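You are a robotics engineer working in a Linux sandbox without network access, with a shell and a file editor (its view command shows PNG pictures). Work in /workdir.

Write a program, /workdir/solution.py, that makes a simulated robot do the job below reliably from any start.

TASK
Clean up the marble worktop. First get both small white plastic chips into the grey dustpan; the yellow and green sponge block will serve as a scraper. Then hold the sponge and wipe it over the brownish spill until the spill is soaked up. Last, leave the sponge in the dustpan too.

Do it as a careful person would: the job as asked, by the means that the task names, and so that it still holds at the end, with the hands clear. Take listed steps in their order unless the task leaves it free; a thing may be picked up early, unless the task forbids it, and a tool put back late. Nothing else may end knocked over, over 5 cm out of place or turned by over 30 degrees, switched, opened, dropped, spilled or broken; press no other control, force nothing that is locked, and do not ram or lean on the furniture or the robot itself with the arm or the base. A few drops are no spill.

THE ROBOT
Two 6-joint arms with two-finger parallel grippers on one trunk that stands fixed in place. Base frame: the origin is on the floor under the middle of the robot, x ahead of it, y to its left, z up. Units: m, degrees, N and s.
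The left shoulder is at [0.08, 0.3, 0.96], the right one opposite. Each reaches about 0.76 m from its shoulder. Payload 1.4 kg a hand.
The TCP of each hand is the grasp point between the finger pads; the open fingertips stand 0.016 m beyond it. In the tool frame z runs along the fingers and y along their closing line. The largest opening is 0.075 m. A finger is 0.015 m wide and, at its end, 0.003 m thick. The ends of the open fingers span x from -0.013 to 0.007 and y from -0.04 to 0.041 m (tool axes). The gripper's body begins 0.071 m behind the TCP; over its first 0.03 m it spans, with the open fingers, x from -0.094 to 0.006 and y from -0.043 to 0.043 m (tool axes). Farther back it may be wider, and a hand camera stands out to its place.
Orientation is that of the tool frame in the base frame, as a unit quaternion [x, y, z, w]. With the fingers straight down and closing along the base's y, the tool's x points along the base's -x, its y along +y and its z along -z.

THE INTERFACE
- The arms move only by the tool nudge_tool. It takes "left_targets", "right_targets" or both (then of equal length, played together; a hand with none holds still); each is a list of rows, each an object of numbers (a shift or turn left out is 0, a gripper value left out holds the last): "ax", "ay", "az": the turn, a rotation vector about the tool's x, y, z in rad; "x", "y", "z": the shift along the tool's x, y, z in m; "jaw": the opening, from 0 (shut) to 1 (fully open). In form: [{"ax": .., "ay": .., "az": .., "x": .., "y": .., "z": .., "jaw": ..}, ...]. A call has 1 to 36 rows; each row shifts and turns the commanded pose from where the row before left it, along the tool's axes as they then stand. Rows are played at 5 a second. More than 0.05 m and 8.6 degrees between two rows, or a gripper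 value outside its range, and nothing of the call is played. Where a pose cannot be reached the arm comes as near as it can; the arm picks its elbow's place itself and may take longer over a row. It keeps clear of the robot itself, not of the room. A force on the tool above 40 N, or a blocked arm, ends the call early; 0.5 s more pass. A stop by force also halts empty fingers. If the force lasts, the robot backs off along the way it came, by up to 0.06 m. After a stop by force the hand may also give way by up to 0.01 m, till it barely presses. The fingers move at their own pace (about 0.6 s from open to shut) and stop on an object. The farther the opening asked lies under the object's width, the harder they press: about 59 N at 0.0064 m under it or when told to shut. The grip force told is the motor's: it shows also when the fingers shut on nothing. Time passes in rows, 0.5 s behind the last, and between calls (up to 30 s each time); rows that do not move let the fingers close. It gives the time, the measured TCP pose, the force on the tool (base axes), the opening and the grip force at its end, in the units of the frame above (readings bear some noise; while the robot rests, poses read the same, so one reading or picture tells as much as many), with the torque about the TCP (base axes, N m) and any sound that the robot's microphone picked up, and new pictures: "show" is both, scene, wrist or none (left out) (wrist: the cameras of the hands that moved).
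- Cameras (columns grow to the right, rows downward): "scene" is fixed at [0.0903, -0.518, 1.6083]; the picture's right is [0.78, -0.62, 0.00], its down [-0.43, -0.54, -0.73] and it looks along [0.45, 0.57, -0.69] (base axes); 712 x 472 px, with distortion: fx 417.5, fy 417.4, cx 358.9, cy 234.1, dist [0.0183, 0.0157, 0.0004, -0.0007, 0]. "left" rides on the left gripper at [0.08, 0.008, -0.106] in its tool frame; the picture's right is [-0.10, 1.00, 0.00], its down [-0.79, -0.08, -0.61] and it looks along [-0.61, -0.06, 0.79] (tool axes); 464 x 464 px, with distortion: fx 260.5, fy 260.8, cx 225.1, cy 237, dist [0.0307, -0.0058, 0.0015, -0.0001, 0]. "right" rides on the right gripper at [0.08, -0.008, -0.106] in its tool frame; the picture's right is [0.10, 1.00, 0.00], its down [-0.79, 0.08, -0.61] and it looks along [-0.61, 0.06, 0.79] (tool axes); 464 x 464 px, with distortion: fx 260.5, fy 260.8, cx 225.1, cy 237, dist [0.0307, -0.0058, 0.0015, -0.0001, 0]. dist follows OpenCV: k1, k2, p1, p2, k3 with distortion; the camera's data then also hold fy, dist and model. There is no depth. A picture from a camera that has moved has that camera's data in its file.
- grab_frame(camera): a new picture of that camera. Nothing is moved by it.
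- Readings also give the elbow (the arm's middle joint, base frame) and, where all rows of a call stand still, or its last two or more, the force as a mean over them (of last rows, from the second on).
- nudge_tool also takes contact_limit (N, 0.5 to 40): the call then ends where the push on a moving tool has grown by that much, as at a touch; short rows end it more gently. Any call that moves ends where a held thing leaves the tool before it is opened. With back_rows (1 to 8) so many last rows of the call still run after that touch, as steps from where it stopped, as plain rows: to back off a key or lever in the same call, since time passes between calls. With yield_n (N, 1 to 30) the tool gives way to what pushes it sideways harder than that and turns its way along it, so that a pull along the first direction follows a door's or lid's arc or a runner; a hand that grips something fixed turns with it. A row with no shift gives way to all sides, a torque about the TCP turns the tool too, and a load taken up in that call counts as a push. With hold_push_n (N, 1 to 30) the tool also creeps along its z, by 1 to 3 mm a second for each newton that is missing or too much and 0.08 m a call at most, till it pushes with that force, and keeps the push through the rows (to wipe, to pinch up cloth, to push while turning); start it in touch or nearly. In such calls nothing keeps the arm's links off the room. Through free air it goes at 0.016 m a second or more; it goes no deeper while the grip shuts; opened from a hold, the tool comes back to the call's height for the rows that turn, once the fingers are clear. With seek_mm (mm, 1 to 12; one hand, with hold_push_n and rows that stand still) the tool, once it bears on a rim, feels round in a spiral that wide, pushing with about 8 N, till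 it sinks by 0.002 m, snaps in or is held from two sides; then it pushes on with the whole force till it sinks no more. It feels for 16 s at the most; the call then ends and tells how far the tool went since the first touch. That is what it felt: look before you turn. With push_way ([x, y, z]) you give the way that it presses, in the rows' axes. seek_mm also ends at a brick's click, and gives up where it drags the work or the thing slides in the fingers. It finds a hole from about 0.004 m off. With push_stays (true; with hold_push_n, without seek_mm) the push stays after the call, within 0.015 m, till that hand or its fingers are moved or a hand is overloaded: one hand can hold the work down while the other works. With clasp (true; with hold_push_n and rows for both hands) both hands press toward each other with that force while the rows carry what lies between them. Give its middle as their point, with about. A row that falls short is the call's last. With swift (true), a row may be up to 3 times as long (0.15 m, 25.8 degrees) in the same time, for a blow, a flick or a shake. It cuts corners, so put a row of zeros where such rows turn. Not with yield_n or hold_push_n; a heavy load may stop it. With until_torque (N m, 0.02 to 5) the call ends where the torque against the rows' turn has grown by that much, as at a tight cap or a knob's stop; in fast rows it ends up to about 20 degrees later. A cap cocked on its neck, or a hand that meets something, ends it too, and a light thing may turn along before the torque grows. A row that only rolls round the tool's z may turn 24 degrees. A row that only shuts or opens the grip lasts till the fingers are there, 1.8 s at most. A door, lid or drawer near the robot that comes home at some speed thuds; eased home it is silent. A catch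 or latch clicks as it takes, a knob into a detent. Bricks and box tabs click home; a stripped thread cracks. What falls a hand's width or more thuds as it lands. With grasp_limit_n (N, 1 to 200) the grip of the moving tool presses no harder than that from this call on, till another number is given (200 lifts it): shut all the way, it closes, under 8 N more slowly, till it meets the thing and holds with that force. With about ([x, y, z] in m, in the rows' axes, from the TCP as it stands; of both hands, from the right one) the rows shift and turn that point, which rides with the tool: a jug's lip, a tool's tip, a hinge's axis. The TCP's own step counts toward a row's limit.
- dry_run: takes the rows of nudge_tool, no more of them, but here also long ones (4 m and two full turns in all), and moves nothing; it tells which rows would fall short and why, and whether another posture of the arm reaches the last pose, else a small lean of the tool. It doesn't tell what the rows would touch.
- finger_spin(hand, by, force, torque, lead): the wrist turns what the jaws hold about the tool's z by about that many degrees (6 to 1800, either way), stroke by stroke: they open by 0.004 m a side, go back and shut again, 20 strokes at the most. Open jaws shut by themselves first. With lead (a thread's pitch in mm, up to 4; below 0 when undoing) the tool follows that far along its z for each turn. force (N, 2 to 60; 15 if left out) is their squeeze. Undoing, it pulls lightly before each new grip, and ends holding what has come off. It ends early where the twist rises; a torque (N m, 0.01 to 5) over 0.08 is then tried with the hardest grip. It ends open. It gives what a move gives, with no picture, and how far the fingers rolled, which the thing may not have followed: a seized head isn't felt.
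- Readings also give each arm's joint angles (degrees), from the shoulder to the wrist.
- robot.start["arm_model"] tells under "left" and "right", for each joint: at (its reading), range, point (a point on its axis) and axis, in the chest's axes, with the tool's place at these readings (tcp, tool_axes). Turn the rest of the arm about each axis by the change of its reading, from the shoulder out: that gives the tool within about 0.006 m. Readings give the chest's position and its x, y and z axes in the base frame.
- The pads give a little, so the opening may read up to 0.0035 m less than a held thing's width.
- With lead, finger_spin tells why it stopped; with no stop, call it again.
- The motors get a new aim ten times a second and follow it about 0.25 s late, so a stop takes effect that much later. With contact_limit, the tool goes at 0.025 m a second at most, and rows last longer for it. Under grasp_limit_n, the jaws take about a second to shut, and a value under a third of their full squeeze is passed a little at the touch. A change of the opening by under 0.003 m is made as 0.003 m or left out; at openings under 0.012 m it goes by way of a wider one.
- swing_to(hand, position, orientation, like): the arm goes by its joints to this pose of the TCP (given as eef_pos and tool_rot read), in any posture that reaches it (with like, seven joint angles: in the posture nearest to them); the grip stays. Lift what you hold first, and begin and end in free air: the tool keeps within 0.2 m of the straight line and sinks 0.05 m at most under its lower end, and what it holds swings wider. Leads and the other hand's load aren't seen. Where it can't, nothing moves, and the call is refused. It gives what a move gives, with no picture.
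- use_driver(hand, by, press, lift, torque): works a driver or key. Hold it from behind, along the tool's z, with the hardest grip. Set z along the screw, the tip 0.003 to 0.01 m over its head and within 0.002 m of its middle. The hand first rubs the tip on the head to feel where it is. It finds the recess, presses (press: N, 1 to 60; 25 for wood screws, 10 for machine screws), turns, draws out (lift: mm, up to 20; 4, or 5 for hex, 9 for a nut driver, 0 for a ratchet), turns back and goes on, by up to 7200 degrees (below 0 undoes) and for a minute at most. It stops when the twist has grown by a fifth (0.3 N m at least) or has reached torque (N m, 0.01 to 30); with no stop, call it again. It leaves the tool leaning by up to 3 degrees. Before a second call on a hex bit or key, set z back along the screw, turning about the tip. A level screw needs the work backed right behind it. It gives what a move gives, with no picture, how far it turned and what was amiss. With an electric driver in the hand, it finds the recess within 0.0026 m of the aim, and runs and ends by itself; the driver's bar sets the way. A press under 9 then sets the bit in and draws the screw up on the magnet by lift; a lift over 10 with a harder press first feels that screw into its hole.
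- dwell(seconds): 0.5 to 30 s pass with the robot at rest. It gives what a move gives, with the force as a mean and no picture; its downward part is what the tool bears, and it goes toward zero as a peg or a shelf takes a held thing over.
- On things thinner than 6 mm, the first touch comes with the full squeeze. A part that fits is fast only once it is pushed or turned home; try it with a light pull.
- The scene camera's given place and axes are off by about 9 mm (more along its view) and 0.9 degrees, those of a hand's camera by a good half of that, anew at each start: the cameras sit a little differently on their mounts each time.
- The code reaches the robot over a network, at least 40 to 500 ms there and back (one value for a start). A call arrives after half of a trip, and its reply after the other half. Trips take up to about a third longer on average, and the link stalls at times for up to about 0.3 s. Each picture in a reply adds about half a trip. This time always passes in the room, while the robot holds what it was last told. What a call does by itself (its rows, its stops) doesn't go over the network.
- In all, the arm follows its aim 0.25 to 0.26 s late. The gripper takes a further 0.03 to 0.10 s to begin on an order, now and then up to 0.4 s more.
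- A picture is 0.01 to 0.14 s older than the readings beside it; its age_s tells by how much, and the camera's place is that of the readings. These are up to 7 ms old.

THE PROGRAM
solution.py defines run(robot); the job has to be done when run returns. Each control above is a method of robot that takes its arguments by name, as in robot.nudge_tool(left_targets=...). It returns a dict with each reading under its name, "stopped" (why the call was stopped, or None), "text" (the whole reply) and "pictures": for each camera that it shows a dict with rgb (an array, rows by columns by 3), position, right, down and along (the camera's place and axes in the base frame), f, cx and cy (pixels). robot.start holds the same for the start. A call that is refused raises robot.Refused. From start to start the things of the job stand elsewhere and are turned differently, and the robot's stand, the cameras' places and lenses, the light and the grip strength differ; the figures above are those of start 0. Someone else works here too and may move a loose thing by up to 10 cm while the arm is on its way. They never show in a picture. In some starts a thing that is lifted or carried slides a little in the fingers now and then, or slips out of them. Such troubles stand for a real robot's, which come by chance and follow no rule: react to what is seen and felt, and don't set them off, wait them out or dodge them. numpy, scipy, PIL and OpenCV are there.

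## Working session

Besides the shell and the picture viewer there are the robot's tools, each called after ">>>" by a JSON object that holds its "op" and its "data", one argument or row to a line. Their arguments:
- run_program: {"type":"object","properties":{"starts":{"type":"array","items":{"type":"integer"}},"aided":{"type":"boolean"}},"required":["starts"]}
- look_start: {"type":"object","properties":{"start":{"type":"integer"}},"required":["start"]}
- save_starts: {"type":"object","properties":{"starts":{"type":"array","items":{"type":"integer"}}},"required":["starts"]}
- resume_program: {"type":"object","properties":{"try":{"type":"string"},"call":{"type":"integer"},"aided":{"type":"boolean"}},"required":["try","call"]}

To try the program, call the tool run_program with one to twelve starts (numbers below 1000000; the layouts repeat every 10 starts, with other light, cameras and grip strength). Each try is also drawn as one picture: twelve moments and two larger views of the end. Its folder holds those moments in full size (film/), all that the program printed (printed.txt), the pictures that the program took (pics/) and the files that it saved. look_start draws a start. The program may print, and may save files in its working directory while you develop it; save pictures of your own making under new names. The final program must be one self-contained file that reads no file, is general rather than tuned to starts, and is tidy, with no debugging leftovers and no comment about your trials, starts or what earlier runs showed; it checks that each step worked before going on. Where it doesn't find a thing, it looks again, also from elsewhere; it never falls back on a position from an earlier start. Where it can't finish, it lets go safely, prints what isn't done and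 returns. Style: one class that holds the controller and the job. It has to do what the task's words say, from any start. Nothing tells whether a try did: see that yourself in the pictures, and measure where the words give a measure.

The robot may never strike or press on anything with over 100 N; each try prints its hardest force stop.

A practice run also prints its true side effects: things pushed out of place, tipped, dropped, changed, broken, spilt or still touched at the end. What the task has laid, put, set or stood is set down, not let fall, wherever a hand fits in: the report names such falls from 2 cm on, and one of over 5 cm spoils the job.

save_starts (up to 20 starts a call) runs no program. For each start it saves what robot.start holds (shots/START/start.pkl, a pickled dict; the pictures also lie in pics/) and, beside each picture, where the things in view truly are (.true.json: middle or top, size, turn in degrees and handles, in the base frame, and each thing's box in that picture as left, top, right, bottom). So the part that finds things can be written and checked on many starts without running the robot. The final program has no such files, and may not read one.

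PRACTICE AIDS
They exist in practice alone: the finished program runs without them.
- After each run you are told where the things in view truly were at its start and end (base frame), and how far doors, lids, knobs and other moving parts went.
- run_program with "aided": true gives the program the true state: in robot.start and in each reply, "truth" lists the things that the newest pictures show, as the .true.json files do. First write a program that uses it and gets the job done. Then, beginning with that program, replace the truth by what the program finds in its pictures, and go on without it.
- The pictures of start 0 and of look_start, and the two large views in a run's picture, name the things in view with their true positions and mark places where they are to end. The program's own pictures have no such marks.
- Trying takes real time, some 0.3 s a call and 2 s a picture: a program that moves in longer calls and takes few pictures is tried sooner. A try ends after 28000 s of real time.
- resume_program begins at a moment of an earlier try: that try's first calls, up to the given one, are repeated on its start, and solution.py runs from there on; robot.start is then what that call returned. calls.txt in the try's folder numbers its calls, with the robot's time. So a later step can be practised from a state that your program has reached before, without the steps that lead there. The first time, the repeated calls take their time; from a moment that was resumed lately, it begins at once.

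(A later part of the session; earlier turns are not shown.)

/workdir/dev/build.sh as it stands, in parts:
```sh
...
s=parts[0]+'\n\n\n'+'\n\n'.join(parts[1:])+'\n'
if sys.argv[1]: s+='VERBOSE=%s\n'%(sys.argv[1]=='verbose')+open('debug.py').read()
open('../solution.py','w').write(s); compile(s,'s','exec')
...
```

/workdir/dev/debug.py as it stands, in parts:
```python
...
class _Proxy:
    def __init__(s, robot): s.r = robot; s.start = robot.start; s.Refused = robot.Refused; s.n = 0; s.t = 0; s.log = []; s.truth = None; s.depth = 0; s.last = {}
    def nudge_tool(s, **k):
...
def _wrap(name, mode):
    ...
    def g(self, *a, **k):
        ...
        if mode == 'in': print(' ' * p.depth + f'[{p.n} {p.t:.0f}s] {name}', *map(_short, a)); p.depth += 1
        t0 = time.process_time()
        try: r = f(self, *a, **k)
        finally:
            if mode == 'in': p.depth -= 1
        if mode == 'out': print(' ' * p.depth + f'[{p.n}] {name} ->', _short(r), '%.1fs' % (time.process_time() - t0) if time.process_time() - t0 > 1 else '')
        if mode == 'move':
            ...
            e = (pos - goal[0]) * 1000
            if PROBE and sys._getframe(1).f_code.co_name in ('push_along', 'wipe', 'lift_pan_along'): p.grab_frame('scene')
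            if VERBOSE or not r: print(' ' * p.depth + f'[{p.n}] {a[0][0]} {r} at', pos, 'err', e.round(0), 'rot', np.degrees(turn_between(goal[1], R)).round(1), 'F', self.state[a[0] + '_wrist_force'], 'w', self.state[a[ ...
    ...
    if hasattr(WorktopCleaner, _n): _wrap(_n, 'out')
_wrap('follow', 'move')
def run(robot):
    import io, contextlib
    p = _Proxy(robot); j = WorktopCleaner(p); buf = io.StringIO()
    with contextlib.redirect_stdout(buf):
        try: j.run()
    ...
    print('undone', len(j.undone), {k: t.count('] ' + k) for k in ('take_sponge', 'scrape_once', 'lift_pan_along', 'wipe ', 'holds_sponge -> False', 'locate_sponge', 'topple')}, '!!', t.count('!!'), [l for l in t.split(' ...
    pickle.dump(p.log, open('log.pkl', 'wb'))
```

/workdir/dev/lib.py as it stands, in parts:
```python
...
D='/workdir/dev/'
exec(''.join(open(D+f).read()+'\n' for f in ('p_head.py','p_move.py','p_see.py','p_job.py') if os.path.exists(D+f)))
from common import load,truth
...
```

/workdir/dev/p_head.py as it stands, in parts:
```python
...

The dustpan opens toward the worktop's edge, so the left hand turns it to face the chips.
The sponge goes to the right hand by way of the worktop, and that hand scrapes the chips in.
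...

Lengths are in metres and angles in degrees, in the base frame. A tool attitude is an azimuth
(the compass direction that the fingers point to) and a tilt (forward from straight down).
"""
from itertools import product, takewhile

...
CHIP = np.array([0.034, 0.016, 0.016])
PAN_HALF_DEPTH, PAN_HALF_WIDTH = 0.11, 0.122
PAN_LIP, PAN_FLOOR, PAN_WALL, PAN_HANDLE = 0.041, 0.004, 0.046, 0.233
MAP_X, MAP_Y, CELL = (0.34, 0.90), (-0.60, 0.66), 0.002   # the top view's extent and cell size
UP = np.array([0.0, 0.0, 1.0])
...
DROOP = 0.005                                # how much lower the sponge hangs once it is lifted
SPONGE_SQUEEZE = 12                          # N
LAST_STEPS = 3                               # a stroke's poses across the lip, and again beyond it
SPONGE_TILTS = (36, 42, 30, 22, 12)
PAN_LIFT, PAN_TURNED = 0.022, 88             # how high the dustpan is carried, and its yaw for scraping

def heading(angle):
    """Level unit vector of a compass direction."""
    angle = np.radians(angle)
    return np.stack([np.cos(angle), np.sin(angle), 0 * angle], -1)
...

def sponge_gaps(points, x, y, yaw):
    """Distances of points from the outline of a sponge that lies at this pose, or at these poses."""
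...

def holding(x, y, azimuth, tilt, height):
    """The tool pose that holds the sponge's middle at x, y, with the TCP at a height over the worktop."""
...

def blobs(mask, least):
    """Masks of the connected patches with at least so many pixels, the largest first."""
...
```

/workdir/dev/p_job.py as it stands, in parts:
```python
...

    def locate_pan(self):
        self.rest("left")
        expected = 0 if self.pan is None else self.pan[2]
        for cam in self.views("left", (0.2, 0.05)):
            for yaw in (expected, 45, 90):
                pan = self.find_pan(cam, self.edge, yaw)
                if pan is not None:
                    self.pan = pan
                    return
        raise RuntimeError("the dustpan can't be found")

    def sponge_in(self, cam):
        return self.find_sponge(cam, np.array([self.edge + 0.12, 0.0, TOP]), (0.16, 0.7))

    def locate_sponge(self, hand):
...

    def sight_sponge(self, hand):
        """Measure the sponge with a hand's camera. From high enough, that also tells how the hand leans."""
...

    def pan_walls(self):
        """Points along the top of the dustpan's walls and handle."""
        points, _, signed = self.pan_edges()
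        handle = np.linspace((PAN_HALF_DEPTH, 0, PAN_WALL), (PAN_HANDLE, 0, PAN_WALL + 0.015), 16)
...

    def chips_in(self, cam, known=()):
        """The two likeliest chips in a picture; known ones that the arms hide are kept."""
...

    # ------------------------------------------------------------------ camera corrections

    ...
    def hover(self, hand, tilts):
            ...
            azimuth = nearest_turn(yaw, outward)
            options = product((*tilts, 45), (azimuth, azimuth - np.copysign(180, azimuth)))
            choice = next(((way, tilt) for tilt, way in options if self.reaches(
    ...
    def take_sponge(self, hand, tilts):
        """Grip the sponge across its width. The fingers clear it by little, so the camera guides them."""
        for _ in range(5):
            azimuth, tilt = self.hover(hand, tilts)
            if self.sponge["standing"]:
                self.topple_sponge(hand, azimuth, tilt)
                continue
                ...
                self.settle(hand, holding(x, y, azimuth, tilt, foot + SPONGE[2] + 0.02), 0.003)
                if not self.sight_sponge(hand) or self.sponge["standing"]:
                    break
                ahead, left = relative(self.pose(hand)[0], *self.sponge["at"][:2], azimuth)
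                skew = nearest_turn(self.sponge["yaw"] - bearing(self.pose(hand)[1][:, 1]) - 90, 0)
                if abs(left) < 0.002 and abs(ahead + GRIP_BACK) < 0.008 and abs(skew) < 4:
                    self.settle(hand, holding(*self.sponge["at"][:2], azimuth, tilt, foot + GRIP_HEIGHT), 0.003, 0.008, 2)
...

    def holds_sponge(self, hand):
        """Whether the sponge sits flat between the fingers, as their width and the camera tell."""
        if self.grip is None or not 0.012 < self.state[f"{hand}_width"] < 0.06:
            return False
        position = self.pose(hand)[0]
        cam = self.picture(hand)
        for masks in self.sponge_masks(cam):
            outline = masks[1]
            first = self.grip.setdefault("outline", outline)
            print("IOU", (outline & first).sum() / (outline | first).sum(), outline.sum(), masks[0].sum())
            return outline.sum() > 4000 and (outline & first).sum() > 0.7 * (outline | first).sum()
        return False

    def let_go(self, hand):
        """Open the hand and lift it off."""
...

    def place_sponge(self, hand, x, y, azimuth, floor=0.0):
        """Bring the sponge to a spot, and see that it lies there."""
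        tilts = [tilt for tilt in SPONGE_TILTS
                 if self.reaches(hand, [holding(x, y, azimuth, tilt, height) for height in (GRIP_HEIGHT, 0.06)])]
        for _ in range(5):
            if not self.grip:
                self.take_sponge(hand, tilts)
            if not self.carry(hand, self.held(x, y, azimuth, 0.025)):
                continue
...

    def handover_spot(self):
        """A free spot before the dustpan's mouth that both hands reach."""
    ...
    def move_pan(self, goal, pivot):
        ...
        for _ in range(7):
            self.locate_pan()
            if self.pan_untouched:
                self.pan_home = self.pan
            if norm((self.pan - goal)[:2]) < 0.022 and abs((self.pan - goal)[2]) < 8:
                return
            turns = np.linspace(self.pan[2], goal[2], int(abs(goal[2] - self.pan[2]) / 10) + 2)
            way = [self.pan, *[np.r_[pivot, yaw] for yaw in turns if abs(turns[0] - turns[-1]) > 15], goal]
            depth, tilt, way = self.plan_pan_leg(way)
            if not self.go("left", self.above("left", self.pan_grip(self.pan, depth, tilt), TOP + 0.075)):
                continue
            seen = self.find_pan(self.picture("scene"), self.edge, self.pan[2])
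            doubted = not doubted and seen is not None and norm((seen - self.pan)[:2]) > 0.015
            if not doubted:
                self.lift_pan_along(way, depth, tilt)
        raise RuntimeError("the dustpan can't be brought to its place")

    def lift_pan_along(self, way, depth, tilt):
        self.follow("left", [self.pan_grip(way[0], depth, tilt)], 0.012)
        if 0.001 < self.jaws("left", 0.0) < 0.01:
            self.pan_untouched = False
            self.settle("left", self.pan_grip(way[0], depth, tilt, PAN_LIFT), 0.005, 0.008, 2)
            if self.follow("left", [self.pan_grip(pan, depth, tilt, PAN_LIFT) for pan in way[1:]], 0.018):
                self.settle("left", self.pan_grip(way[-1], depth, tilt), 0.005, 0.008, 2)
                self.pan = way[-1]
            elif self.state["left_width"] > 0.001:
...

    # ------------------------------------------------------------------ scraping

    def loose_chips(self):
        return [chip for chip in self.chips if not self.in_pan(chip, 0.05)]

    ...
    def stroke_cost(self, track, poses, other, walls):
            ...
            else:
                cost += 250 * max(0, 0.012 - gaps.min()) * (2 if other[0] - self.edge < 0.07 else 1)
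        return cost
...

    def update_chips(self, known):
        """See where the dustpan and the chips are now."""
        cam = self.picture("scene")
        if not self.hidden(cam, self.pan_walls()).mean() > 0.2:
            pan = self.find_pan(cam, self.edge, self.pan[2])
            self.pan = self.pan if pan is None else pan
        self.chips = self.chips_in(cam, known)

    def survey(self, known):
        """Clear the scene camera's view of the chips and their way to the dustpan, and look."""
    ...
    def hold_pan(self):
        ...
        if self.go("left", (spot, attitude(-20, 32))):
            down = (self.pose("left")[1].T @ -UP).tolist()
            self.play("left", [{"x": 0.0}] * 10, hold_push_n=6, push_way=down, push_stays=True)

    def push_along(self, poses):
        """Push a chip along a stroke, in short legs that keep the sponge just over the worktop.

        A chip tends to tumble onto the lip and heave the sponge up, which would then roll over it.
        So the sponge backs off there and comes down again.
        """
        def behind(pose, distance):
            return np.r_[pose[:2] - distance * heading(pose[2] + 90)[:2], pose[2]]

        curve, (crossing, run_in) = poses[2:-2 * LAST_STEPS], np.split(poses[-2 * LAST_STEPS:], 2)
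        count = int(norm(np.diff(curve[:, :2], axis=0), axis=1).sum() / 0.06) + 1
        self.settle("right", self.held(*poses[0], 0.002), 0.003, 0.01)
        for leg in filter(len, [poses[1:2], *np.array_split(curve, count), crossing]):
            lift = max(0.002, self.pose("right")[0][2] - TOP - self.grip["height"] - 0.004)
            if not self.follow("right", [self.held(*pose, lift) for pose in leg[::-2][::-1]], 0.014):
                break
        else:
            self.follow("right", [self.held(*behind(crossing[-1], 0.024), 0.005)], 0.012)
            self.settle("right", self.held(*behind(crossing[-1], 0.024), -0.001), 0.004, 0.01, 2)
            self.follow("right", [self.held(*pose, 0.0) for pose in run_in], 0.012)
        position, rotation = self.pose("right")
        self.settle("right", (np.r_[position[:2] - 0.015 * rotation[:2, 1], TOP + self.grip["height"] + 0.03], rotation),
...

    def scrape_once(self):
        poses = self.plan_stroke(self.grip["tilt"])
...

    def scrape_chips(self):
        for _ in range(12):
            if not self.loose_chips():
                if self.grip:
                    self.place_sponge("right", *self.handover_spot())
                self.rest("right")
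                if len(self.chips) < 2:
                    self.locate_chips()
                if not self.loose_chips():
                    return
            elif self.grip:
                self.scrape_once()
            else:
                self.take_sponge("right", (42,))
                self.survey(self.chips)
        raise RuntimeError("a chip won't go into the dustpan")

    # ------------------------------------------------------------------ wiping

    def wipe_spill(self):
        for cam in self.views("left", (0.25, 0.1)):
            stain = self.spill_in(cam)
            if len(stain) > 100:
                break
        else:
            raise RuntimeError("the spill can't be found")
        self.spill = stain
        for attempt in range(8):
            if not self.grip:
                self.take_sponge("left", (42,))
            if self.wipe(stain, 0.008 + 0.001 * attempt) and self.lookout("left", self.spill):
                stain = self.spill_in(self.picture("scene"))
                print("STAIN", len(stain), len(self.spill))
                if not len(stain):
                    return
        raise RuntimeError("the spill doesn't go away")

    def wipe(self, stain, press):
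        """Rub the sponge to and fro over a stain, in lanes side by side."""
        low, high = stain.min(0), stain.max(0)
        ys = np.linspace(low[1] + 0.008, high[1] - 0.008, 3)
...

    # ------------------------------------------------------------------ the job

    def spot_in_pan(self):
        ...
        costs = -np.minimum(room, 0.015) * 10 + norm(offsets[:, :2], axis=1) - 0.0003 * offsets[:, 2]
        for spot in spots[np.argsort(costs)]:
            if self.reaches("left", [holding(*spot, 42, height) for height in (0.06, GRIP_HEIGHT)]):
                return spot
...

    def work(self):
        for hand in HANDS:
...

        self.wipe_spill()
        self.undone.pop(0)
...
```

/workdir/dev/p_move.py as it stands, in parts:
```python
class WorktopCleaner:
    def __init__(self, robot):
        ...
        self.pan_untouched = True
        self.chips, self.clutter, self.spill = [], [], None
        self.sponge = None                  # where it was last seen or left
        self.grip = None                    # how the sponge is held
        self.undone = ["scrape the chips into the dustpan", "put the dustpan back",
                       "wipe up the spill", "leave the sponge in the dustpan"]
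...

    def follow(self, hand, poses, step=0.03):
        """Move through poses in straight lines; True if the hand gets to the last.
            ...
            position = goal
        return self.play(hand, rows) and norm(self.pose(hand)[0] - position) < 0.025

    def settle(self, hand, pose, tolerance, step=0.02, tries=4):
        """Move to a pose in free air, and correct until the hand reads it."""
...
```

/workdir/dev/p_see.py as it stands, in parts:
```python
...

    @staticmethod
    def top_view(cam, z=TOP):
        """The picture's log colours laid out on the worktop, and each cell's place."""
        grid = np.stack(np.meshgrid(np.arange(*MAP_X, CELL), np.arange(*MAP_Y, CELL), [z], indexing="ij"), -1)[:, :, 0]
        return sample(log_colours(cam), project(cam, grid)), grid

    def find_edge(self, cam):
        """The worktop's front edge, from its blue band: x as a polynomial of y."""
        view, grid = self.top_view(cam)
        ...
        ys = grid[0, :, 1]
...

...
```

```bash
cd /workdir/dev && cp p_job.py /tmp/p_job_old.py && python3 - <<'P'
def sub(s,a,b,n=1):
    assert s.count(a)>=1,(a,); return s.replace(a,b) if n==0 else s.replace(a,b,n)
def between(s,a,b,new):
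    i=s.index(a); k=s.index(b,i); return s[:i]+new+s[k:]

# ---------------- head
s=open('p_head.py').read()
s=between(s,'The dustpan opens toward','Lengths are in','''The dustpan opens toward the worktop's edge, so the hands first turn it to face the chips.
The sponge goes to the right hand by way of the worktop, and that hand scrapes the chips in.
The dustpan is put back; then the left hand wipes up the spill and lays the sponge in the pan.

''')
s=sub(s,"from itertools import product, takewhile","from itertools import product")
s=between(s,"PAN_HALF_DEPTH, PAN_HALF_WIDTH =","PAN_LIP,",'''PAN_HALF_DEPTH, PAN_HALF_WIDTH = 0.11, 0.122
PAN = 2 * np.array([PAN_HALF_DEPTH, PAN_HALF_WIDTH])
''')
s=between(s,"SPONGE_TILTS =","\n\ndef heading",'''SPONGE_TILTS = (36, 42, 30, 22, 12, 45)      # of a hand that holds the sponge, the best first
FAR_TILTS = (42, 45)                         # these reach the farthest; any more and the camera would scrape
PAN_GRIPS = list(product(HANDS, (36, 42, 45)))
PAN_LIFT = 0.03                              # how high the dustpan is carried
PAN_ROOM = 0.222                             # how far from the edge the turned dustpan may reach
''')
s=between(s,"def sponge_gaps","def holding",'''def gaps(points, x, y, yaw, size=SPONGE):
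    """Distances of points from the outline of a sponge, or another box, at this pose or these poses."""
    ahead, left = np.abs(relative(np.reshape(points, (-1, 3)), x, y, yaw))
    return np.hypot(np.maximum(ahead - size[0] / 2, 0), np.maximum(left - size[1] / 2, 0))


''')
s=sub(s,"def blobs(mask, least):",'''def fine_detail(rgb):
    """How much brighter than its surroundings each pixel is."""
    grey = cv2.GaussianBlur(cv2.cvtColor(np.ascontiguousarray(rgb), cv2.COLOR_RGB2GRAY), (0, 0), 0.8)
    return np.log((grey + 8.0) / (cv2.medianBlur(grey, 31) + 8.0))


def blobs(mask, least):''')
open('p_head.py','w').write(s)

# ---------------- move
s=open('p_move.py').read()
s=between(s,"        self.chips, self.clutter","        self.sponge = None",'''        self.chips, self.clutter, self.spill = [], [], None
        self.before = {}                    # scene pictures from before the dustpan and the chips were moved
''')
s=sub(s,'''def follow(self, hand, poses, step=0.03):''','''def follow(self, hand, poses, step=0.03, **options):''')
s=sub(s,"return self.play(hand, rows) and","return self.play(hand, rows, **options) and")
s=sub(s,"    def settle(self",'''    @staticmethod
    def pressing(rotation, force):
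        """The options that keep a tool pressed straight down, during a call and after it."""
        return {"hold_push_n": force, "push_way": (rotation.T @ -UP).tolist(), "push_stays": True}

    def press(self, hand, force, rows=10):
        self.play(hand, [{"x": 0.0}] * rows, **self.pressing(self.pose(hand)[1], force))

    def slide(self, hand, poses, force, step):
        """Move through poses on the level, pressed on what lies under the tool."""
        position, rotation = self.pose(hand)
        level = [(np.r_[goal[:2], position[2]], facing) for goal, facing in poses]
        return self.follow(hand, level, step, **self.pressing(rotation, force))

    def settle(self''')
open('p_move.py','w').write(s)

# ---------------- see
s=open('p_see.py').read()
s=sub(s,"def find_sponge(self, cam, near, within, pivot=None, play=0.02):","def find_sponge(self, cam, near, within, **hints):")
s=sub(s,"self.fit_sponge(cam, masks, middle, pivot, play)","self.fit_sponge(cam, masks, middle, **hints)")
s=sub(s,"def fit_sponge(cam, masks, middle, pivot, play):","def fit_sponge(cam, masks, middle, pivot=None, play=0.02, known_yaw=None):")
s=sub(s,'''        best = None
        for boxes, yaws in ((flat, range(0, 180, 30)), (standing, range(0, 360, 60))):
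''','''        guesses = [(flat, [known_yaw], 0.02)] if known_yaw is not None else []
        best = None
        for boxes, yaws, enough in (*guesses, (flat, range(0, 180, 30), 0.008), (standing, range(0, 360, 60), 0)):
''')
s=sub(s,'if best["misfit"] < 0.008:','if best["misfit"] < enough:')
s=between(s,"    def find_pan(","        grey = log_colours(cam).mean(2)",'''    def find_pan(self, cam, near, within):
        """The dustpan's middle and the way from its lip to its handle as (x, y, yaw), or None."""
''')
s=sub(s,"spots = spots[(np.abs(spots[:, 0] - edge - 0.14) < 0.13) & (np.abs(spots[:, 1]) < 0.3)]","spots = spots[(np.abs(spots[:, :2] - near[:2]) < within).all(1)]")
s=sub(s,"for yaw in yaw_near + np.arange(-60, 61, 5):","for yaw in near[2] + np.arange(-45, 46, 5):")
s=sub(s,"poses = np.array([climb(np.array(guess[1:])) for guess in sorted(guesses, reverse=True)[:8]])",
 "poses = np.array([climb(near)] + [climb(np.array(guess[1:])) for guess in sorted(guesses, reverse=True)[:10]])")
s=sub(s,"        return poses[np.argmax(scores)] if scores.max() > 0.35 else None","        self.last_score = scores.max()\n        return poses[np.argmax(scores)] if scores.max() > 0.35 else None")
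open('p_see.py','w').write(s)

# ---------------- job
s=open('p_job.py').read()
s=sub(s,"sponge_gaps","gaps",0)
s=sub(s,'''gaps = gaps(other, *poses.T)[:, 0] - CHIP[0] / 2
            ahead, left = relative(other, *poses[np.argmax(gaps < 0.004)])
            cost += 600 * max(0, 0.012 - gaps[0])
            if gaps.min() < 0.004''','''room = gaps(other, *poses.T)[:, 0] - CHIP[0] / 2
            ahead, left = relative(other, *poses[np.argmax(room < 0.004)])
            cost += 600 * max(0, 0.012 - room[0])
            if room.min() < 0.004''')
s=sub(s,"0.012 - gaps.min())","0.012 - room.min())")
s=between(s,"    def locate_pan(","    def sponge_in(",'''    def locate_pan(self):
        for hand in HANDS:
            self.rest(hand)
        searches = [(np.array([self.edge + 0.13, 0, yaw]), (0.12, 0.3)) for yaw in (0, 70)]
        searches = searches if self.pan is None else [(self.pan, 0.13), *searches]
        for cam in self.views("left", (0.2, 0.05)):
            for search in searches:
                pan = self.find_pan(cam, *search)
                if pan is not None:
                    self.pan = pan
                    return
        raise RuntimeError("the dustpan can't be found")

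''')
s=between(s,"    def sight_sponge(","    def pan_walls(",'''    def sight_sponge(self, hand, known_yaw=None):
        """Measure the sponge with a hand's camera. From high enough, that also tells how the hand leans."""
        position, rotation = self.pose(hand)
        high = position[2] > TOP + 0.062
        self.sponge = self.find_sponge(self.picture(hand), position, 0.2, pivot=position,
                                       play=0.02 if high else 0.003, known_yaw=known_yaw)
        if high and self.sponge and self.sponge["whole"] and self.sponge["misfit"] < 0.006:
            self.leans[hand] += rotation.T @ [*self.sponge["lean"], 0]
        return self.sponge

    def in_pan(self, places, depth=0.0):
        """Whether places lie in the dustpan, by at least this depth from its lip."""
        ahead, left = relative(places, *self.pan)
        return (depth - PAN_HALF_DEPTH < ahead) & (ahead < PAN_HALF_DEPTH) & (np.abs(left) < PAN_HALF_WIDTH)

''')
s=sub(s,"points, _, signed = self.pan_edges()","points = self.pan_edges()[0]")
s=between(s,"    def chips_in(","    # ------------------------------------------------------------------ camera corrections",'''    def chips_in(self, cam, known=(), before=None):
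        """The two likeliest chips in a picture; known ones that the arms hide are kept.

        With an earlier picture and the chips that it showed, marks in the marble are ruled out,
        and whatever else is new on the worktop counts too: a chip may have been set on its end.
        """
        rims = project(cam, self.pan_walls())
        sponge = next((np.argwhere(whole)[::7, ::-1] for _, whole in self.sponge_masks(cam)), rims)
        spots = self.chip_spots(cam, (self.edge - 0.04, -0.55), (self.edge + 0.27, self.pan[1] + 0.09))
        if before:
            now, then = fine_detail(cam["rgb"]), fine_detail(before["rgb"])
            new = morph(np.maximum(np.minimum(now, now - then), np.minimum(-now, then - now)) > 0.13, cv2.MORPH_CLOSE, 5)
            marks = [cast(cam, np.argwhere(mark).mean(0)[::-1], TOP + CHIP[2])[0] - CHIP[2] * UP
                     for mark in blobs(morph(new, cv2.MORPH_OPEN, 3), 25) if mark.sum() < 1000]
            likely = np.reshape([*marks, *cast(cam, before["chips"], TOP)], (-1, 3))
            spots = [(score, spot) for score, spot in spots
                     if gaps(spot, *self.pan, PAN) < 0.02 or norm(likely - spot, axis=1).min() < 0.025]
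            spots += [(0.2, mark) for mark in marks if gaps(mark, *self.pan, PAN) > 0.012
                      and mark[0] < self.edge + 0.25 and -0.45 < mark[1] < self.pan[1]]
        chips = [chip for chip in known if self.hidden(cam, chip)]
        for score, spot in spots:
            ahead = relative(spot, *self.pan)[0]
            possible = ahead < 0.09 if self.in_pan(spot) else spot[0] > self.edge + 0.008 and ahead < 0
            pixel, width = project(cam, spot + CHIP[2] * UP), cam["f"] * CHIP[1] / norm(spot - cam["position"])
            crowded = min(norm(rims - pixel, axis=1).min() / 0.6, norm(sponge - pixel, axis=1).min() / 1.8) < width
            if score > (0.4 if crowded else 0.13) and possible and not self.hidden(cam, spot):
                chips += [spot] if all(norm(spot - chip) > (0.015 if score > 0.35 else 0.03) for chip in chips) else []
        return chips[:2]

    def locate_chips(self):
        """Look until two chips are seen, if need be with the right hand's camera too."""
        self.rest("right")
        self.chips = []
        for i, cam in enumerate(self.views("right", (-0.05, -0.22, -0.4))):
            seen = self.chips_in(cam, before=None if i else self.before.get("chips"))
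            self.chips = (self.chips + [new for new in seen if all(norm(new - chip) > 0.035 for chip in self.chips)])[:2]
            if len(self.chips) == 2:
                break
        self.rest("right")

    def spill_in(self, cam, before=None):
        """The places on the open worktop that are stained brown; an earlier picture lets pale ones show too."""
        tint, grid = self.brownness(cam)
        stain = morph((tint > 0.15) & (tint < 0.45), cv2.MORPH_OPEN, 3)
        if before is not None:
            marble = np.where(gaps(self.spill, *grid[..., :2].T, 0, (0, 0)).min(-1).T < 0.005, 0,
                              self.brownness({**cam, "rgb": before})[0])
            stain = (cv2.medianBlur((tint - marble).astype(np.float32), 5) > 0.06) & (tint < 0.45)
            stain &= norm(grid - self.spill.mean(0), axis=2) < 0.13
        stain &= (np.abs(grid[..., 0] - self.edge - 0.12) < 0.11) & ~self.in_pan(grid, -0.005)
        stain[stain] = ~self.hidden(cam, grid[stain])
        patches = blobs(stain, 20)
        return grid[np.any(patches[:1] if before is None else patches, 0)] if patches else np.empty((0, 3))

    def locate_spill(self):
        for i, cam in enumerate(self.views("left", (0.25, 0.1))):
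            self.spill = self.spill_in(cam)
            if i == 0:
                self.before["spill"] = cam["rgb"]
            if len(self.spill) > 100:
                return
        raise RuntimeError("the spill can't be found")

''')
s=sub(s,"options = product((*tilts, 45), (azimuth","options = product((*tilts, *FAR_TILTS), (azimuth")
s=sub(s,'''                if not self.sight_sponge(hand) or self.sponge["standing"]:
                    break
                ahead, left = relative(self.pose(hand)[0], *self.sponge["at"][:2], azimuth)
                skew = nearest_turn(self.sponge["yaw"] - bearing(self.pose(hand)[1][:, 1]) - 90, 0)
''','''                if not self.sight_sponge(hand, azimuth) or self.sponge["standing"]:
                    break
                ahead, left = relative(self.pose(hand)[0], *self.sponge["at"][:2], azimuth)
                skew = nearest_turn(self.sponge["yaw"] - bearing(self.pose(hand)[1][:, 1]) - 90, 0)
                if abs(skew) > 20 or abs(left) > 0.025:
                    break
''')
s=between(s,"    def holds_sponge(","    def let_go(",'''    def holds_sponge(self, hand):
        """Whether the sponge sits between the fingers as it was gripped, by their width and the camera."""
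        if self.grip is None or not 0.012 < self.state[f"{hand}_width"] < 0.06:
            return False
        for _, outline in self.sponge_masks(self.picture(hand)):
            first = self.grip.setdefault("outline", outline)
            self.iou = (outline & first).sum() / (outline | first).sum()
            return outline.sum() > 4000 and (outline & first).sum() > 0.7 * (outline | first).sum()
        return False

''')
s=between(s,"    def handover_spot(","    # ------------------------------------------------------------------ scraping",'''    def handover_spot(self, pan):
        """A free spot before the dustpan's mouth that both hands reach. It may overlap the lip if it has to."""
        spots = np.array(list(product(self.edge + np.arange(0.03, 0.14, 0.01), np.arange(-0.17, 0.05, 0.005), (-30, -15, 0))))
        inside = relative(spots, *pan)[0] + PAN_HALF_DEPTH
        room = gaps(self.chips, *spots.T).min(1, initial=1) - CHIP[0] / 2
        costs = 30 * np.maximum(0.02 - room, 0) + 3 * np.maximum(inside + 0.05, 0) + 20 * np.maximum(inside + 0.01, 0)
        costs += 2 * np.abs(spots[:, 0] - self.edge - 0.05) - spots[:, 1] + 0.001 * np.abs(spots[:, 2] + 15)
        far = norm(spots[:, :2] - [0.06, 0.3], axis=1)
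        for spot in spots[np.argsort(costs + 10 * np.maximum(far - 0.59, 0))]:
            if all(self.reaches(hand, [holding(*spot, tilt, height) for height in (0.06, GRIP_HEIGHT)])
                   for hand, tilt in zip(HANDS, (45, 42))):
                return spot
        raise RuntimeError("there is no room to pass the sponge from hand to hand")

    # ------------------------------------------------------------------ the dustpan

    def station(self, yaw):
        """The dustpan's place at a yaw: off the chips and off the spill, which it would smear, and else far left."""
        x = self.edge + PAN_ROOM - np.abs(heading(yaw)[:2]) @ PAN / 2
        ys = self.pan_home[1] + np.arange(-0.02, 0.12, 0.002)
        costs = (gaps(self.spill, x, ys, yaw, PAN) < 0.012).mean(1) - 0.1 * ys
        costs += 20 * np.maximum(0.035 - gaps(self.loose_chips(), x, ys, yaw, PAN).min(1, initial=1), 0)
        return np.array([x, ys[np.argmin(costs)], yaw])

    def scraping_station(self):
        """The dustpan's pose that faces the chips; it turns less if the sponge needs the room before its mouth."""
        for yaw in (88, 82, 76):
            pan = self.station(yaw)
            if gaps(self.handover_spot(pan), *pan, PAN) > 0.012:
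                break
        return pan

    @staticmethod
    def pan_grip(pan, tilt, lift=0.0):
        """The tool pose that pinches the middle of the dustpan's left wall."""
        return placed([(0, PAN_HALF_WIDTH, 0.022 + lift)], *pan)[0], attitude(pan[2], tilt)

    def plan_pan_leg(self, way):
        """A hand and its tilt for the dustpan's way, or for a first part of it; and that part."""
        reached = np.array([[self.reaches(hand, [self.pan_grip(pan, tilt, lift) for lift in (0.0, PAN_LIFT)])
                             for pan in way] for hand, tilt in PAN_GRIPS])
        from_start, to_end = reached.cumprod(1).sum(1), reached[:, ::-1].cumprod(1).sum(1)
        best = np.argmax(from_start)
        if from_start[best] < 2:
            raise RuntimeError("the dustpan is out of reach")
        count = from_start[best]
        if count < len(way):
            count = np.clip((count + len(way) - to_end.max() + 2) // 2, 2, count)
        return *PAN_GRIPS[np.argmax(from_start >= count)], way[:count]

    def move_pan(self, goal):
        """Lift the dustpan to a goal. A long turn takes more than one grip."""
        doubted = False
        for _ in range(8):
            self.locate_pan()
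            if self.pan_untouched:
                self.pan_home = self.pan
            end = goal()
            if norm((self.pan - end)[:2]) < 0.02 and abs((self.pan - end)[2]) < 8:
                return
            yaws = np.linspace(self.pan[2], end[2], int(abs(end[2] - self.pan[2]) / 10) + 2)[1:-1]
            hand, tilt, way = self.plan_pan_leg([self.pan, *map(self.station, yaws), end])
            position, rotation = self.pan_grip(self.pan, tilt)
            if not self.go(hand, (position - 0.07 * rotation[:, 2], rotation), TOP + 0.085):
                continue
            seen = self.find_pan(self.picture("scene"), self.pan, 0.13)
            doubted = not doubted and seen is not None and norm((seen - self.pan)[:2]) > 0.015
            if not doubted:
                self.lift_pan_along(hand, tilt, way)
        raise RuntimeError("the dustpan can't be brought to its place")

    def lift_pan_along(self, hand, tilt, way):
        self.settle(hand, self.pan_grip(way[0], tilt, 0.008), 0.005, 0.015, 2)
        self.follow(hand, [self.pan_grip(way[0], tilt)], 0.008)
        if 0.001 < self.jaws(hand, 0.0) < 0.01:
            self.pan_untouched = False
            self.settle(hand, self.pan_grip(way[0], tilt, PAN_LIFT), 0.006, 0.008, 2)
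            for leg in np.array_split(way[1:], (len(way) + 1) // 3):
                if self.state[f"{hand}_width"] < 0.001:
                    break
                self.pan = leg[-1]
                if not self.follow(hand, [self.pan_grip(pan, tilt, PAN_LIFT) for pan in leg], 0.016):
                    break
            else:
                self.follow(hand, [self.pan_grip(way[-1], tilt, PAN_LIFT / 2)], 0.008)
            position, rotation = self.pose(hand)
            if self.state[f"{hand}_width"] > 0.001:
                self.follow(hand, [(np.r_[position[:2], self.pan_grip(self.pan, tilt)[0][2]], rotation)], 0.008)
        self.jaws(hand, 1.0)
        position, rotation = self.pose(hand)
        self.follow(hand, [(position - 0.07 * rotation[:, 2] + 0.01 * UP, rotation)], 0.02)

''')
s=between(s,"    def update_chips(","    def survey(",'''    def update_chips(self, known):
        """See where the dustpan and the chips are now."""
        cam = self.picture("scene")
        if self.hidden(cam, self.pan_walls()).mean() < 0.2:
            pan = self.find_pan(cam, self.pan, 0.13)
            self.pan = self.pan if pan is None else pan
        self.chips = self.chips_in(cam, known, self.before["chips"])

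''')
s=sub(s,'''            down = (self.pose("left")[1].T @ -UP).tolist()
            self.play("left", [{"x": 0.0}] * 10, hold_push_n=6, push_way=down, push_stays=True)
''','''            self.press("left", 6)
''')
s=between(s,"    def push_along(","    def scrape_once(",'''    def push_along(self, poses):
        """Push a chip along a stroke, in short legs, with the sponge pressed on the worktop.

        A chip tends to tumble onto the lip and heave the sponge up, which would then roll over it.
        So the sponge backs off there and comes down again.
        """
        def behind(pose, distance):
            return np.r_[pose[:2] - distance * heading(pose[2] + 90)[:2], pose[2]]

        curve, (crossing, run_in) = poses[2:-2 * LAST_STEPS], np.split(poses[-2 * LAST_STEPS:], 2)
        count = int(norm(np.diff(curve[:, :2], axis=0), axis=1).sum() / 0.06) + 1
        self.settle("right", self.held(*poses[0], 0.006), 0.004, 0.01, 3)
        self.press("right", SCRAPE_FORCE)
        for leg in filter(len, [poses[1:2], *np.array_split(curve, count), crossing, [behind(crossing[-1], 0.02)], run_in]):
            if not self.slide("right", [self.held(*pose, 0) for pose in leg[::-2][::-1]], SCRAPE_FORCE, 0.012):
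                break
        position, rotation = self.pose("right")
        self.settle("right", (np.r_[position[:2] - 0.015 * rotation[:2, 1], TOP + self.grip["height"] + 0.03], rotation),
                    0.008, 0.015, 3)

''')
s=between(s,"    def scrape_chips(","    # ------------------------------------------------------------------ the job",'''    def scrape_chips(self):
        """Scrape until no chip is left outside, and lay the sponge down for the left hand."""
        for _ in range(14):
            if not self.loose_chips():
                if self.grip:
                    self.place_sponge("right", *self.handover_spot(self.pan))
                self.rest("right")
                if len(self.chips) < 2:
                    self.locate_chips()
                if not self.loose_chips():
                    return
            elif self.grip:
                self.scrape_once()
            else:
                self.take_sponge("right", FAR_TILTS)
                self.survey(self.chips)
        raise RuntimeError("a chip won't go into the dustpan")

    # ------------------------------------------------------------------ wiping

    def wipe_spill(self):
        """Wipe until no stain shows, and at least twice."""
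        stain = np.vstack([self.spill, self.spill_in(self.picture("scene"), self.before["spill"])])
        wipes = 0
        for _ in range(8):
            if not self.grip:
                self.take_sponge("left", self.tilts_for("left", *self.pan[:2] - [0.02, -0.03], -15))
            if self.wipe(stain) and self.lookout("left", self.spill):
                wipes += 1
                cam = self.picture("scene")
                left_over = self.spill_in(cam, self.before["spill"])
                if wipes > 1 and not len(left_over):
                    return
                stain = left_over if len(left_over) else self.spill
        if wipes < 2 or len(self.spill_in(cam)) > len(self.spill) / 10:
            raise RuntimeError("the spill doesn't go away")

    def wipe(self, stain):
        """Rub the sponge to and fro over a stain, in lanes side by side."""
        low, high = stain.min(0), stain.max(0)
        ys = np.linspace(low[1] + 0.008, high[1] - 0.008, int((high[1] - low[1]) / 0.03) + 2)
        ys = np.maximum(ys, self.pan_walls()[:, 1].max() + SPONGE[1] / 2 + 0.014)
        xs = np.clip(np.linspace(low[0] - 0.005, high[0] + 0.005, 12), self.edge + 0.03, self.edge + 0.17)
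        xs = [xs[0]] + [x for x in xs if self.reaches("left", [self.held(x, ys[0], 0, 0)])]
        if not self.carry("left", self.held(xs[0], ys[0], 0, 0.025)):
            return False
        self.settle("left", self.held(xs[0], ys[0], 0, 0.008), 0.004, 0.01, 3)
        self.press("left", WIPE_FORCE)
        for y in ys:
            self.slide("left", [self.held(x, y, 0, 0) for x in (xs[0], xs[-1], xs[0])], WIPE_FORCE, 0.012)
        position, rotation = self.pose("left")
        self.settle("left", (position + 0.03 * UP, rotation), 0.01, 0.015, 2)
        return self.still_holds("left")

''')
s=sub(s,'''        tilts = [tilt for tilt in SPONGE_TILTS
                 if self.reaches(hand, [holding(x, y, azimuth, tilt, height) for height in (GRIP_HEIGHT, 0.06)])]
        for _ in range(5):
            if not self.grip:
                self.take_sponge(hand, tilts)
''','''        for _ in range(5):
            if not self.grip:
                self.take_sponge(hand, self.tilts_for(hand, x, y, azimuth))
''')
s=sub(s,"    def place_sponge(",'''    def tilts_for(self, hand, x, y, azimuth):
        """The tilts at which a hand can bring the sponge to a spot, or else the one that reaches the farthest."""
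        return [tilt for tilt in SPONGE_TILTS if self.reaches(
            hand, [holding(x, y, azimuth, tilt, height) for height in (GRIP_HEIGHT, 0.06)])] or FAR_TILTS[-1:]

    def place_sponge(''')
s=sub(s,'''if self.reaches("left", [holding(*spot, 42, height) for height in (0.06, GRIP_HEIGHT)]):''','''if self.reaches("left", [holding(*spot, tilt, height) for height in (0.06, GRIP_HEIGHT)]):''')
s=sub(s,'''        for spot in spots[np.argsort(costs)]:
            if self.reaches("left", [holding(*spot, tilt''','''        tilt = self.grip["tilt"] if self.grip else FAR_TILTS[-1]
        for spot in spots[np.argsort(costs)]:
            if self.reaches("left", [holding(*spot, tilt''')
s=between(s,'''        self.locate_pan()
        self.park_sponge()
''','''        self.wipe_spill()''','''        self.locate_pan()
        self.locate_spill()
        self.park_sponge()

        self.rest("left")
        self.chips = self.chips_in(self.picture("scene"))
        self.move_pan(self.scraping_station)
        self.locate_chips()
        cam = self.picture("scene")
        self.before["chips"] = {"rgb": cam["rgb"], "chips": project(cam, self.chips)}
        self.place_sponge("left", *self.handover_spot(self.pan))
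        self.rest("left")
        self.align_scene_camera("right")
        self.locate_pan()
        self.clutter = self.find_clutter(self.picture("scene"), self.edge)
        self.scrape_chips()
        self.undone.pop(0)

        self.park_sponge()
        self.move_pan(lambda: self.pan_home - [0.008, 0.005, 0])
        self.chips = self.chips_in(self.picture("scene"))
        self.undone.pop(0)

''')
open('p_job.py','w').write(s)
s=open('p_head.py').read()
s=sub(s,"SPONGE_SQUEEZE = 12                          # N\n","SPONGE_SQUEEZE, SCRAPE_FORCE, WIPE_FORCE = 12, 2, 3   # N\n")
open('p_head.py','w').write(s)
P
cat > t9.py <<'E'
from lib import *
import sys
for s in map(int,sys.argv[1:]):
    j=make(s); T=truth(s); j.edge=0.492 if s==1 else 0.442
    pan=[t for t in T if t['name']=='dustpan'][0]['centre']; home=np.array([pan[0]-0.0615,pan[1],0]); j.pan=j.pan_home=home
    a=np.linspace(0,360,200); j.spill=np.vstack([np.r_[home[:2],TOP]+[0,.204,0]+k*heading(a)*[.036,.029,0] for k in (.3,.6,.8,1)])
    j.chips=[np.r_[t['centre'][:2],TOP] for t in T if t['name']=='corner block']
    t0=time.time(); turned=j.scraping_station(); print(s,'turned',turned,'hand',j.handover_spot(turned),'%.1fs'%(time.time()-t0),j.tilts_for('left',*j.handover_spot(turned)),'final',j.tilts_for("left", *home[:2] - [0.028, -0.025], -15))
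    for a,end in ((home,turned),(turned,home-[.008,.005,0])):
      if s in (0,1,2,9):
        j.pan=a
        for k in range(4):
            t0=time.time()
            yaws = np.linspace(j.pan[2], end[2], int(abs(end[2] - j.pan[2]) / 10) + 2)[1:-1]
            h,t,w=j.plan_pan_leg([j.pan,*map(j.station,yaws),end]); print('  leg',h,t,w[-1],'%.1fs'%(time.time()-t0)); j.pan=w[-1]
            if norm(j.pan-end)<1e-6: break
    j.pan=turned
    j.clutter=j.find_clutter(load(s)['pictures']['scene'],j.edge)
    for k in range(2):
        t0=time.time(); p=j.plan_stroke(42)
        print('   ',p[0],p[-7],p[-4],p[-1],'%.1fs'%(time.time()-t0))
        i=int(np.argmin([norm(x[:2]-p[1,:2]-0.043*heading(p[1,2]+90)[:2]) for x in j.chips])); j.chips[i]=np.r_[p[-1,:2],TOP]+0.043*heading(p[-1,2]+90)
E
python3 t9.py 0 1 2 3 4 > /tmp/o1.txt 2>&1 & python3 t9.py 5 6 7 8 9 > /tmp/o2.txt 2>&1; wait; cat /tmp/o1.txt /tmp/o2.txt | sed -E 's/  +/ /g'
```

```text
0 turned [ 0.538 0.092 88. ] hand [ 0.492 -0.065 -15. ] 0.0s [36, 42, 45] final [36, 42, 30, 45]
 leg left 36 [ 0.5 0.096 48.889] 0.3s
 leg right 42 [ 0.538 0.092 88. ] 0.1s
 leg right 42 [ 0.502 0.076 39.111] 0.3s
 leg left 36 [0.558 0.035 0. ] 0.1s
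 [ 0.654 -0.368 10. ] [ 0.532 -0.1 13.139] [ 0.571 -0.042 10. ] [ 0.555 0.044 10. ] 0.7s
 [ 0.666 -0.198 20. ] [ 0.607 -0.103 13.687] [ 0.542 -0.041 10. ] [ 0.527 0.045 10. ] 0.5s
1 turned [ 0.578 -0.004 82. ] hand [ 0.522 -0.12 -30. ] 0.2s [45] final (45,)
 leg left 45 [ 0.553 -0.034 36.444] 0.3s
 leg right 36 [ 0.578 -0.004 82. ] 0.2s
 leg right 36 [ 0.56 -0.054 27.333] 0.3s
 leg left 45 [ 0.609 -0.065 0. ] 0.1s
 [ 0.654 -0.353 20. ] [ 0.576 -0.198 6.884] [ 0.621 -0.144 4. ] [ 0.615 -0.057 4. ] 0.7s
 [ 0.506 -0.435 -30. ] [ 0.574 -0.198 3.735] [ 0.621 -0.144 4. ] [ 0.615 -0.057 4. ] 0.3s
2 turned [ 0.538 0.042 88. ] hand [ 0.482 -0.11 -15. ] 0.0s [42, 45] final [36, 42, 45]
 leg left 36 [ 0.502 0.026 39.111] 0.3s
 leg right 36 [ 0.538 0.042 88. ] 0.2s
 leg right 36 [ 0.508 -0.004 29.333] 0.3s
 leg left 36 [ 0.558 -0.015 0. ] 0.1s
 [ 0.554 -0.234 -20. ] [ 0.558 -0.151 14.934] [ 0.595 -0.093 10. ] [ 0.58 -0.007 10. ] 0.7s
 [ 0.637 -0.363 20. ] [ 0.563 -0.15 21.647] [ 0.588 -0.091 22. ] [ 0.554 -0.005 22. ] 0.3s
3 turned [ 0.538 0.042 88. ] hand [ 0.482 -0.11 -15. ] 0.0s [42, 45] final [36, 42, 45]
 [ 0.547 -0.386 0. ] [ 0.553 -0.152 8.716] [ 0.595 -0.093 10. ] [ 0.58 -0.007 10. ] 0.7s
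 [ 0.642 -0.351 20. ] [ 0.563 -0.15 22.154] [ 0.588 -0.091 22. ] [ 0.554 -0.005 22. ] 0.3s
4 turned [ 0.538 0.042 88. ] hand [ 0.482 -0.11 -15. ] 0.0s [42, 45] final [36, 42, 45]
 [ 0.636 -0.215 40. ] [ 0.557 -0.151 13.919] [ 0.595 -0.093 10. ] [ 0.58 -0.007 10. ] 0.7s
 [ 0.44 -0.285 -30. ] [ 0.503 -0.15 8.399] [ 0.546 -0.091 10. ] [ 0.53 -0.006 10. ] 0.3s
5 turned [ 0.538 0.042 88. ] hand [ 0.482 -0.11 -15. ] 0.0s [42, 45] final [36, 42, 45]
 [ 0.647 -0.399 20. ] [ 0.54 -0.155 11.815] [ 0.58 -0.096 10. ] [ 0.565 -0.01 10. ] 0.8s
 [ 0.664 -0.284 20. ] [ 0.576 -0.157 25.454] [ 0.599 -0.098 22. ] [ 0.564 -0.012 22. ] 0.4s
6 turned [ 0.538 0.042 88. ] hand [ 0.482 -0.11 -15. ] 0.0s [42, 45] final [36, 42, 45]
 [ 0.405 -0.284 -50. ] [ 0.551 -0.151 5.416] [ 0.595 -0.093 10. ] [ 0.58 -0.007 10. ] 0.7s
 [ 0.664 -0.355 10. ] [ 0.565 -0.15 24.411] [ 0.588 -0.091 22. ] [ 0.554 -0.005 22. ] 0.4s
7 turned [ 0.538 0.042 88. ] hand [ 0.482 -0.11 -15. ] 0.0s [42, 45] final [36, 42, 45]
 [ 0.492 -0.382 -30. ] [ 0.554 -0.152 9.358] [ 0.595 -0.093 10. ] [ 0.58 -0.007 10. ] 0.7s
 [ 0.43 -0.31 -30. ] [ 0.503 -0.15 8.045] [ 0.546 -0.091 10. ] [ 0.53 -0.006 10. ] 0.3s
8 turned [ 0.538 0.092 88. ] hand [ 0.492 -0.06 0. ] 0.0s [42, 45] final [36, 42, 30, 45]
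 [ 0.55 -0.245 10. ] [ 0.529 -0.101 9.573] [ 0.571 -0.042 10. ] [ 0.555 0.044 10. ] 0.6s
 [ 0.502 -0.2 -10. ] [ 0.528 -0.101 8.167] [ 0.571 -0.042 10. ] [ 0.555 0.044 10. ] 0.3s
9 turned [ 0.528 -0.004 82. ] hand [ 0.472 -0.12 -15. ] 0.0s [42, 45] final [42, 45]
 leg left 36 [ 0.503 -0.034 36.444] 0.2s
 leg right 36 [ 0.528 -0.004 82. ] 0.2s
 leg right 36 [ 0.51 -0.054 27.333] 0.2s
 leg left 36 [ 0.558 -0.065 0. ] 0.1s
 [ 0.648 -0.338 20. ] [ 0.528 -0.198 9.962] [ 0.571 -0.144 4. ] [ 0.565 -0.057 4. ] 0.7s
 [ 0.638 -0.275 40. ] [ 0.536 -0.197 20.569] [ 0.564 -0.142 16. ] [ 0.538 -0.052 16. ] 0.3s
```

```bash
cd /workdir/dev && cat > ed.py <<'P'
class F:
    def __init__(s,name): s.name='/workdir/dev/'+name; s.s=open(s.name).read()
    def sub(s,a,b,n=1):
        assert a in s.s,a; s.s=s.s.replace(a,b) if n==0 else s.s.replace(a,b,n); return s
    def between(s,a,b,new):
        i=s.s.index(a); k=s.s.index(b,i) if b else len(s.s); s.s=s.s[:i]+new+s.s[k:]; return s
    def __enter__(s): return s
    def __exit__(s,t,*a):
        if t is None: open(s.name,'w').write(s.s)
P
python3 - <<'P'
from ed import F
with F('p_job.py') as f:
    f.sub("else spot[0] > self.edge + 0.008 and ahead < 0","else spot[0] > self.edge + 0.008 and spot[1] < self.pan[1]")
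    f.sub('''    def loose_chips(self):
        return [chip for chip in self.chips if not self.in_pan(chip, 0.05)]''','''    def loose_chips(self, depth=0.05):
        return [chip for chip in self.chips if not self.in_pan(chip, depth)]''')
    f.sub('self.before.get("chips")','self.before.get("turned")').sub('known, self.before["chips"])','known, self.before["turned"])')
    f.sub('self.before["spill"])','self.before["home"])',0)
    f.sub('self.brownness({**cam, "rgb": before})','self.brownness({**cam, "rgb": before["rgb"]})')
    f.between("    def locate_spill(","        raise RuntimeError(\"the spill can't be found",'''    def remember(self, name):
        """Keep the scene's picture, and the pixels of the chips in it, for telling later what has changed."""
        cam = self.picture("scene")
        self.before[name] = {"rgb": cam["rgb"], "chips": [project(cam, chip) for chip in self.chips]}

    def locate_spill(self):
        for cam in self.views("left", (0.25, 0.1)):
            self.spill = self.spill_in(cam)
            if len(self.spill) > 100:
                return
''')
    f.sub('*cast(cam, before["chips"], TOP)]','*(cast(cam, pixel, TOP)[0] for pixel in before["chips"])]')
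    f.between("    def work(self):","        self.wipe_spill()",'''    def get_ready(self):
        """Clear the view, put the cameras right and find the things."""
        for hand in HANDS:
            position, rotation = self.pose(hand)
            self.follow(hand, [(np.r_[position[:2], TOP + 0.08], rotation)], 0.045)
            self.rest(hand)
        self.locate_edge()
        for hand in HANDS:
            self.align_hand_camera(hand)
            self.rest(hand)
        self.align_scene_camera("left")
        self.locate_pan()
        self.chips = self.chips_in(self.picture("scene"))
        self.remember("home")
        self.locate_spill()
        self.park_sponge()

    def gather_chips(self):
        """Turn the dustpan to the chips, scrape them in and put it back; True if they are still in it then."""
        self.move_pan(self.scraping_station)
        self.before.pop("turned", None)
        self.locate_chips()
        self.remember("turned")
        self.place_sponge("left", *self.handover_spot(self.pan))
        self.rest("left")
        self.align_scene_camera("right")
        self.locate_pan()
        self.clutter = self.find_clutter(self.picture("scene"), self.edge)
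        self.scrape_chips()
        self.park_sponge()
        self.move_pan(lambda: self.pan_home - [0.008, 0.005, 0])
        self.chips = self.chips_in(self.picture("scene"), before=self.before["home"])
        return not self.loose_chips(0.025)

    def work(self):
        self.get_ready()
        if not any(self.gather_chips() for _ in range(3)):
            raise RuntimeError("a chip won't stay in the dustpan")
        self.undone.pop(0)

''')
with F('p_move.py') as f:
    f.between('        self.undone = [','\n\n    # ---','''        self.undone = ["scrape the chips into the dustpan and put it back", "wipe up the spill",
                       "leave the sponge in the dustpan"]''')
with F('debug.py') as f:
    f.sub("if PROBE and sys._getframe(1).f_code.co_name in ('push_along', 'wipe', 'lift_pan_along'): p.grab_frame('scene')",
          "if PROBE and {sys._getframe(i).f_code.co_name for i in (1, 2)} & {'push_along', 'lift_pan_along'}: p.grab_frame('scene')")
    f.sub("        t0 = time.process_time()\n","        if mode == 'in': p.snaps.setdefault(p.n, pickle.dumps({k: v for k, v in self.__dict__.items() if k != 'robot'}) if name in ('scrape_once', 'wipe', 'move_pan') else None)\n        t0 = time.process_time()\n")
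    f.sub("s.last = {}","s.last = {}; s.snaps = {}")
    f.sub("_short(r), '%.1fs'","_short(r), '%.2f' % self.last_score if name == 'find_pan' else '%.2f' % getattr(self, 'iou', 0) if name == 'holds_sponge' else '', '%.1fs'")
    f.sub("_wrap('follow', 'move')","""_wrap('follow', 'move')
_press = WorktopCleaner.press
def _p(self, h, *a):
    _press(self, h, *a); print(' ' * self.robot.depth + f'[{self.robot.n}] {h[0]} press', self.pose(h)[0], 'F', self.state[h + '_wrist_force'], 'w', self.state[h + '_width'])
WorktopCleaner.press = _p""")
    f.sub("    pickle.dump(p.log,","    pickle.dump(p.snaps, open('snaps.pkl', 'wb'))\n    pickle.dump(p.log,")
P
./build.sh verbose && python3 -m pyflakes ../solution.py 2>/dev/null
```

```text
(no output)
```

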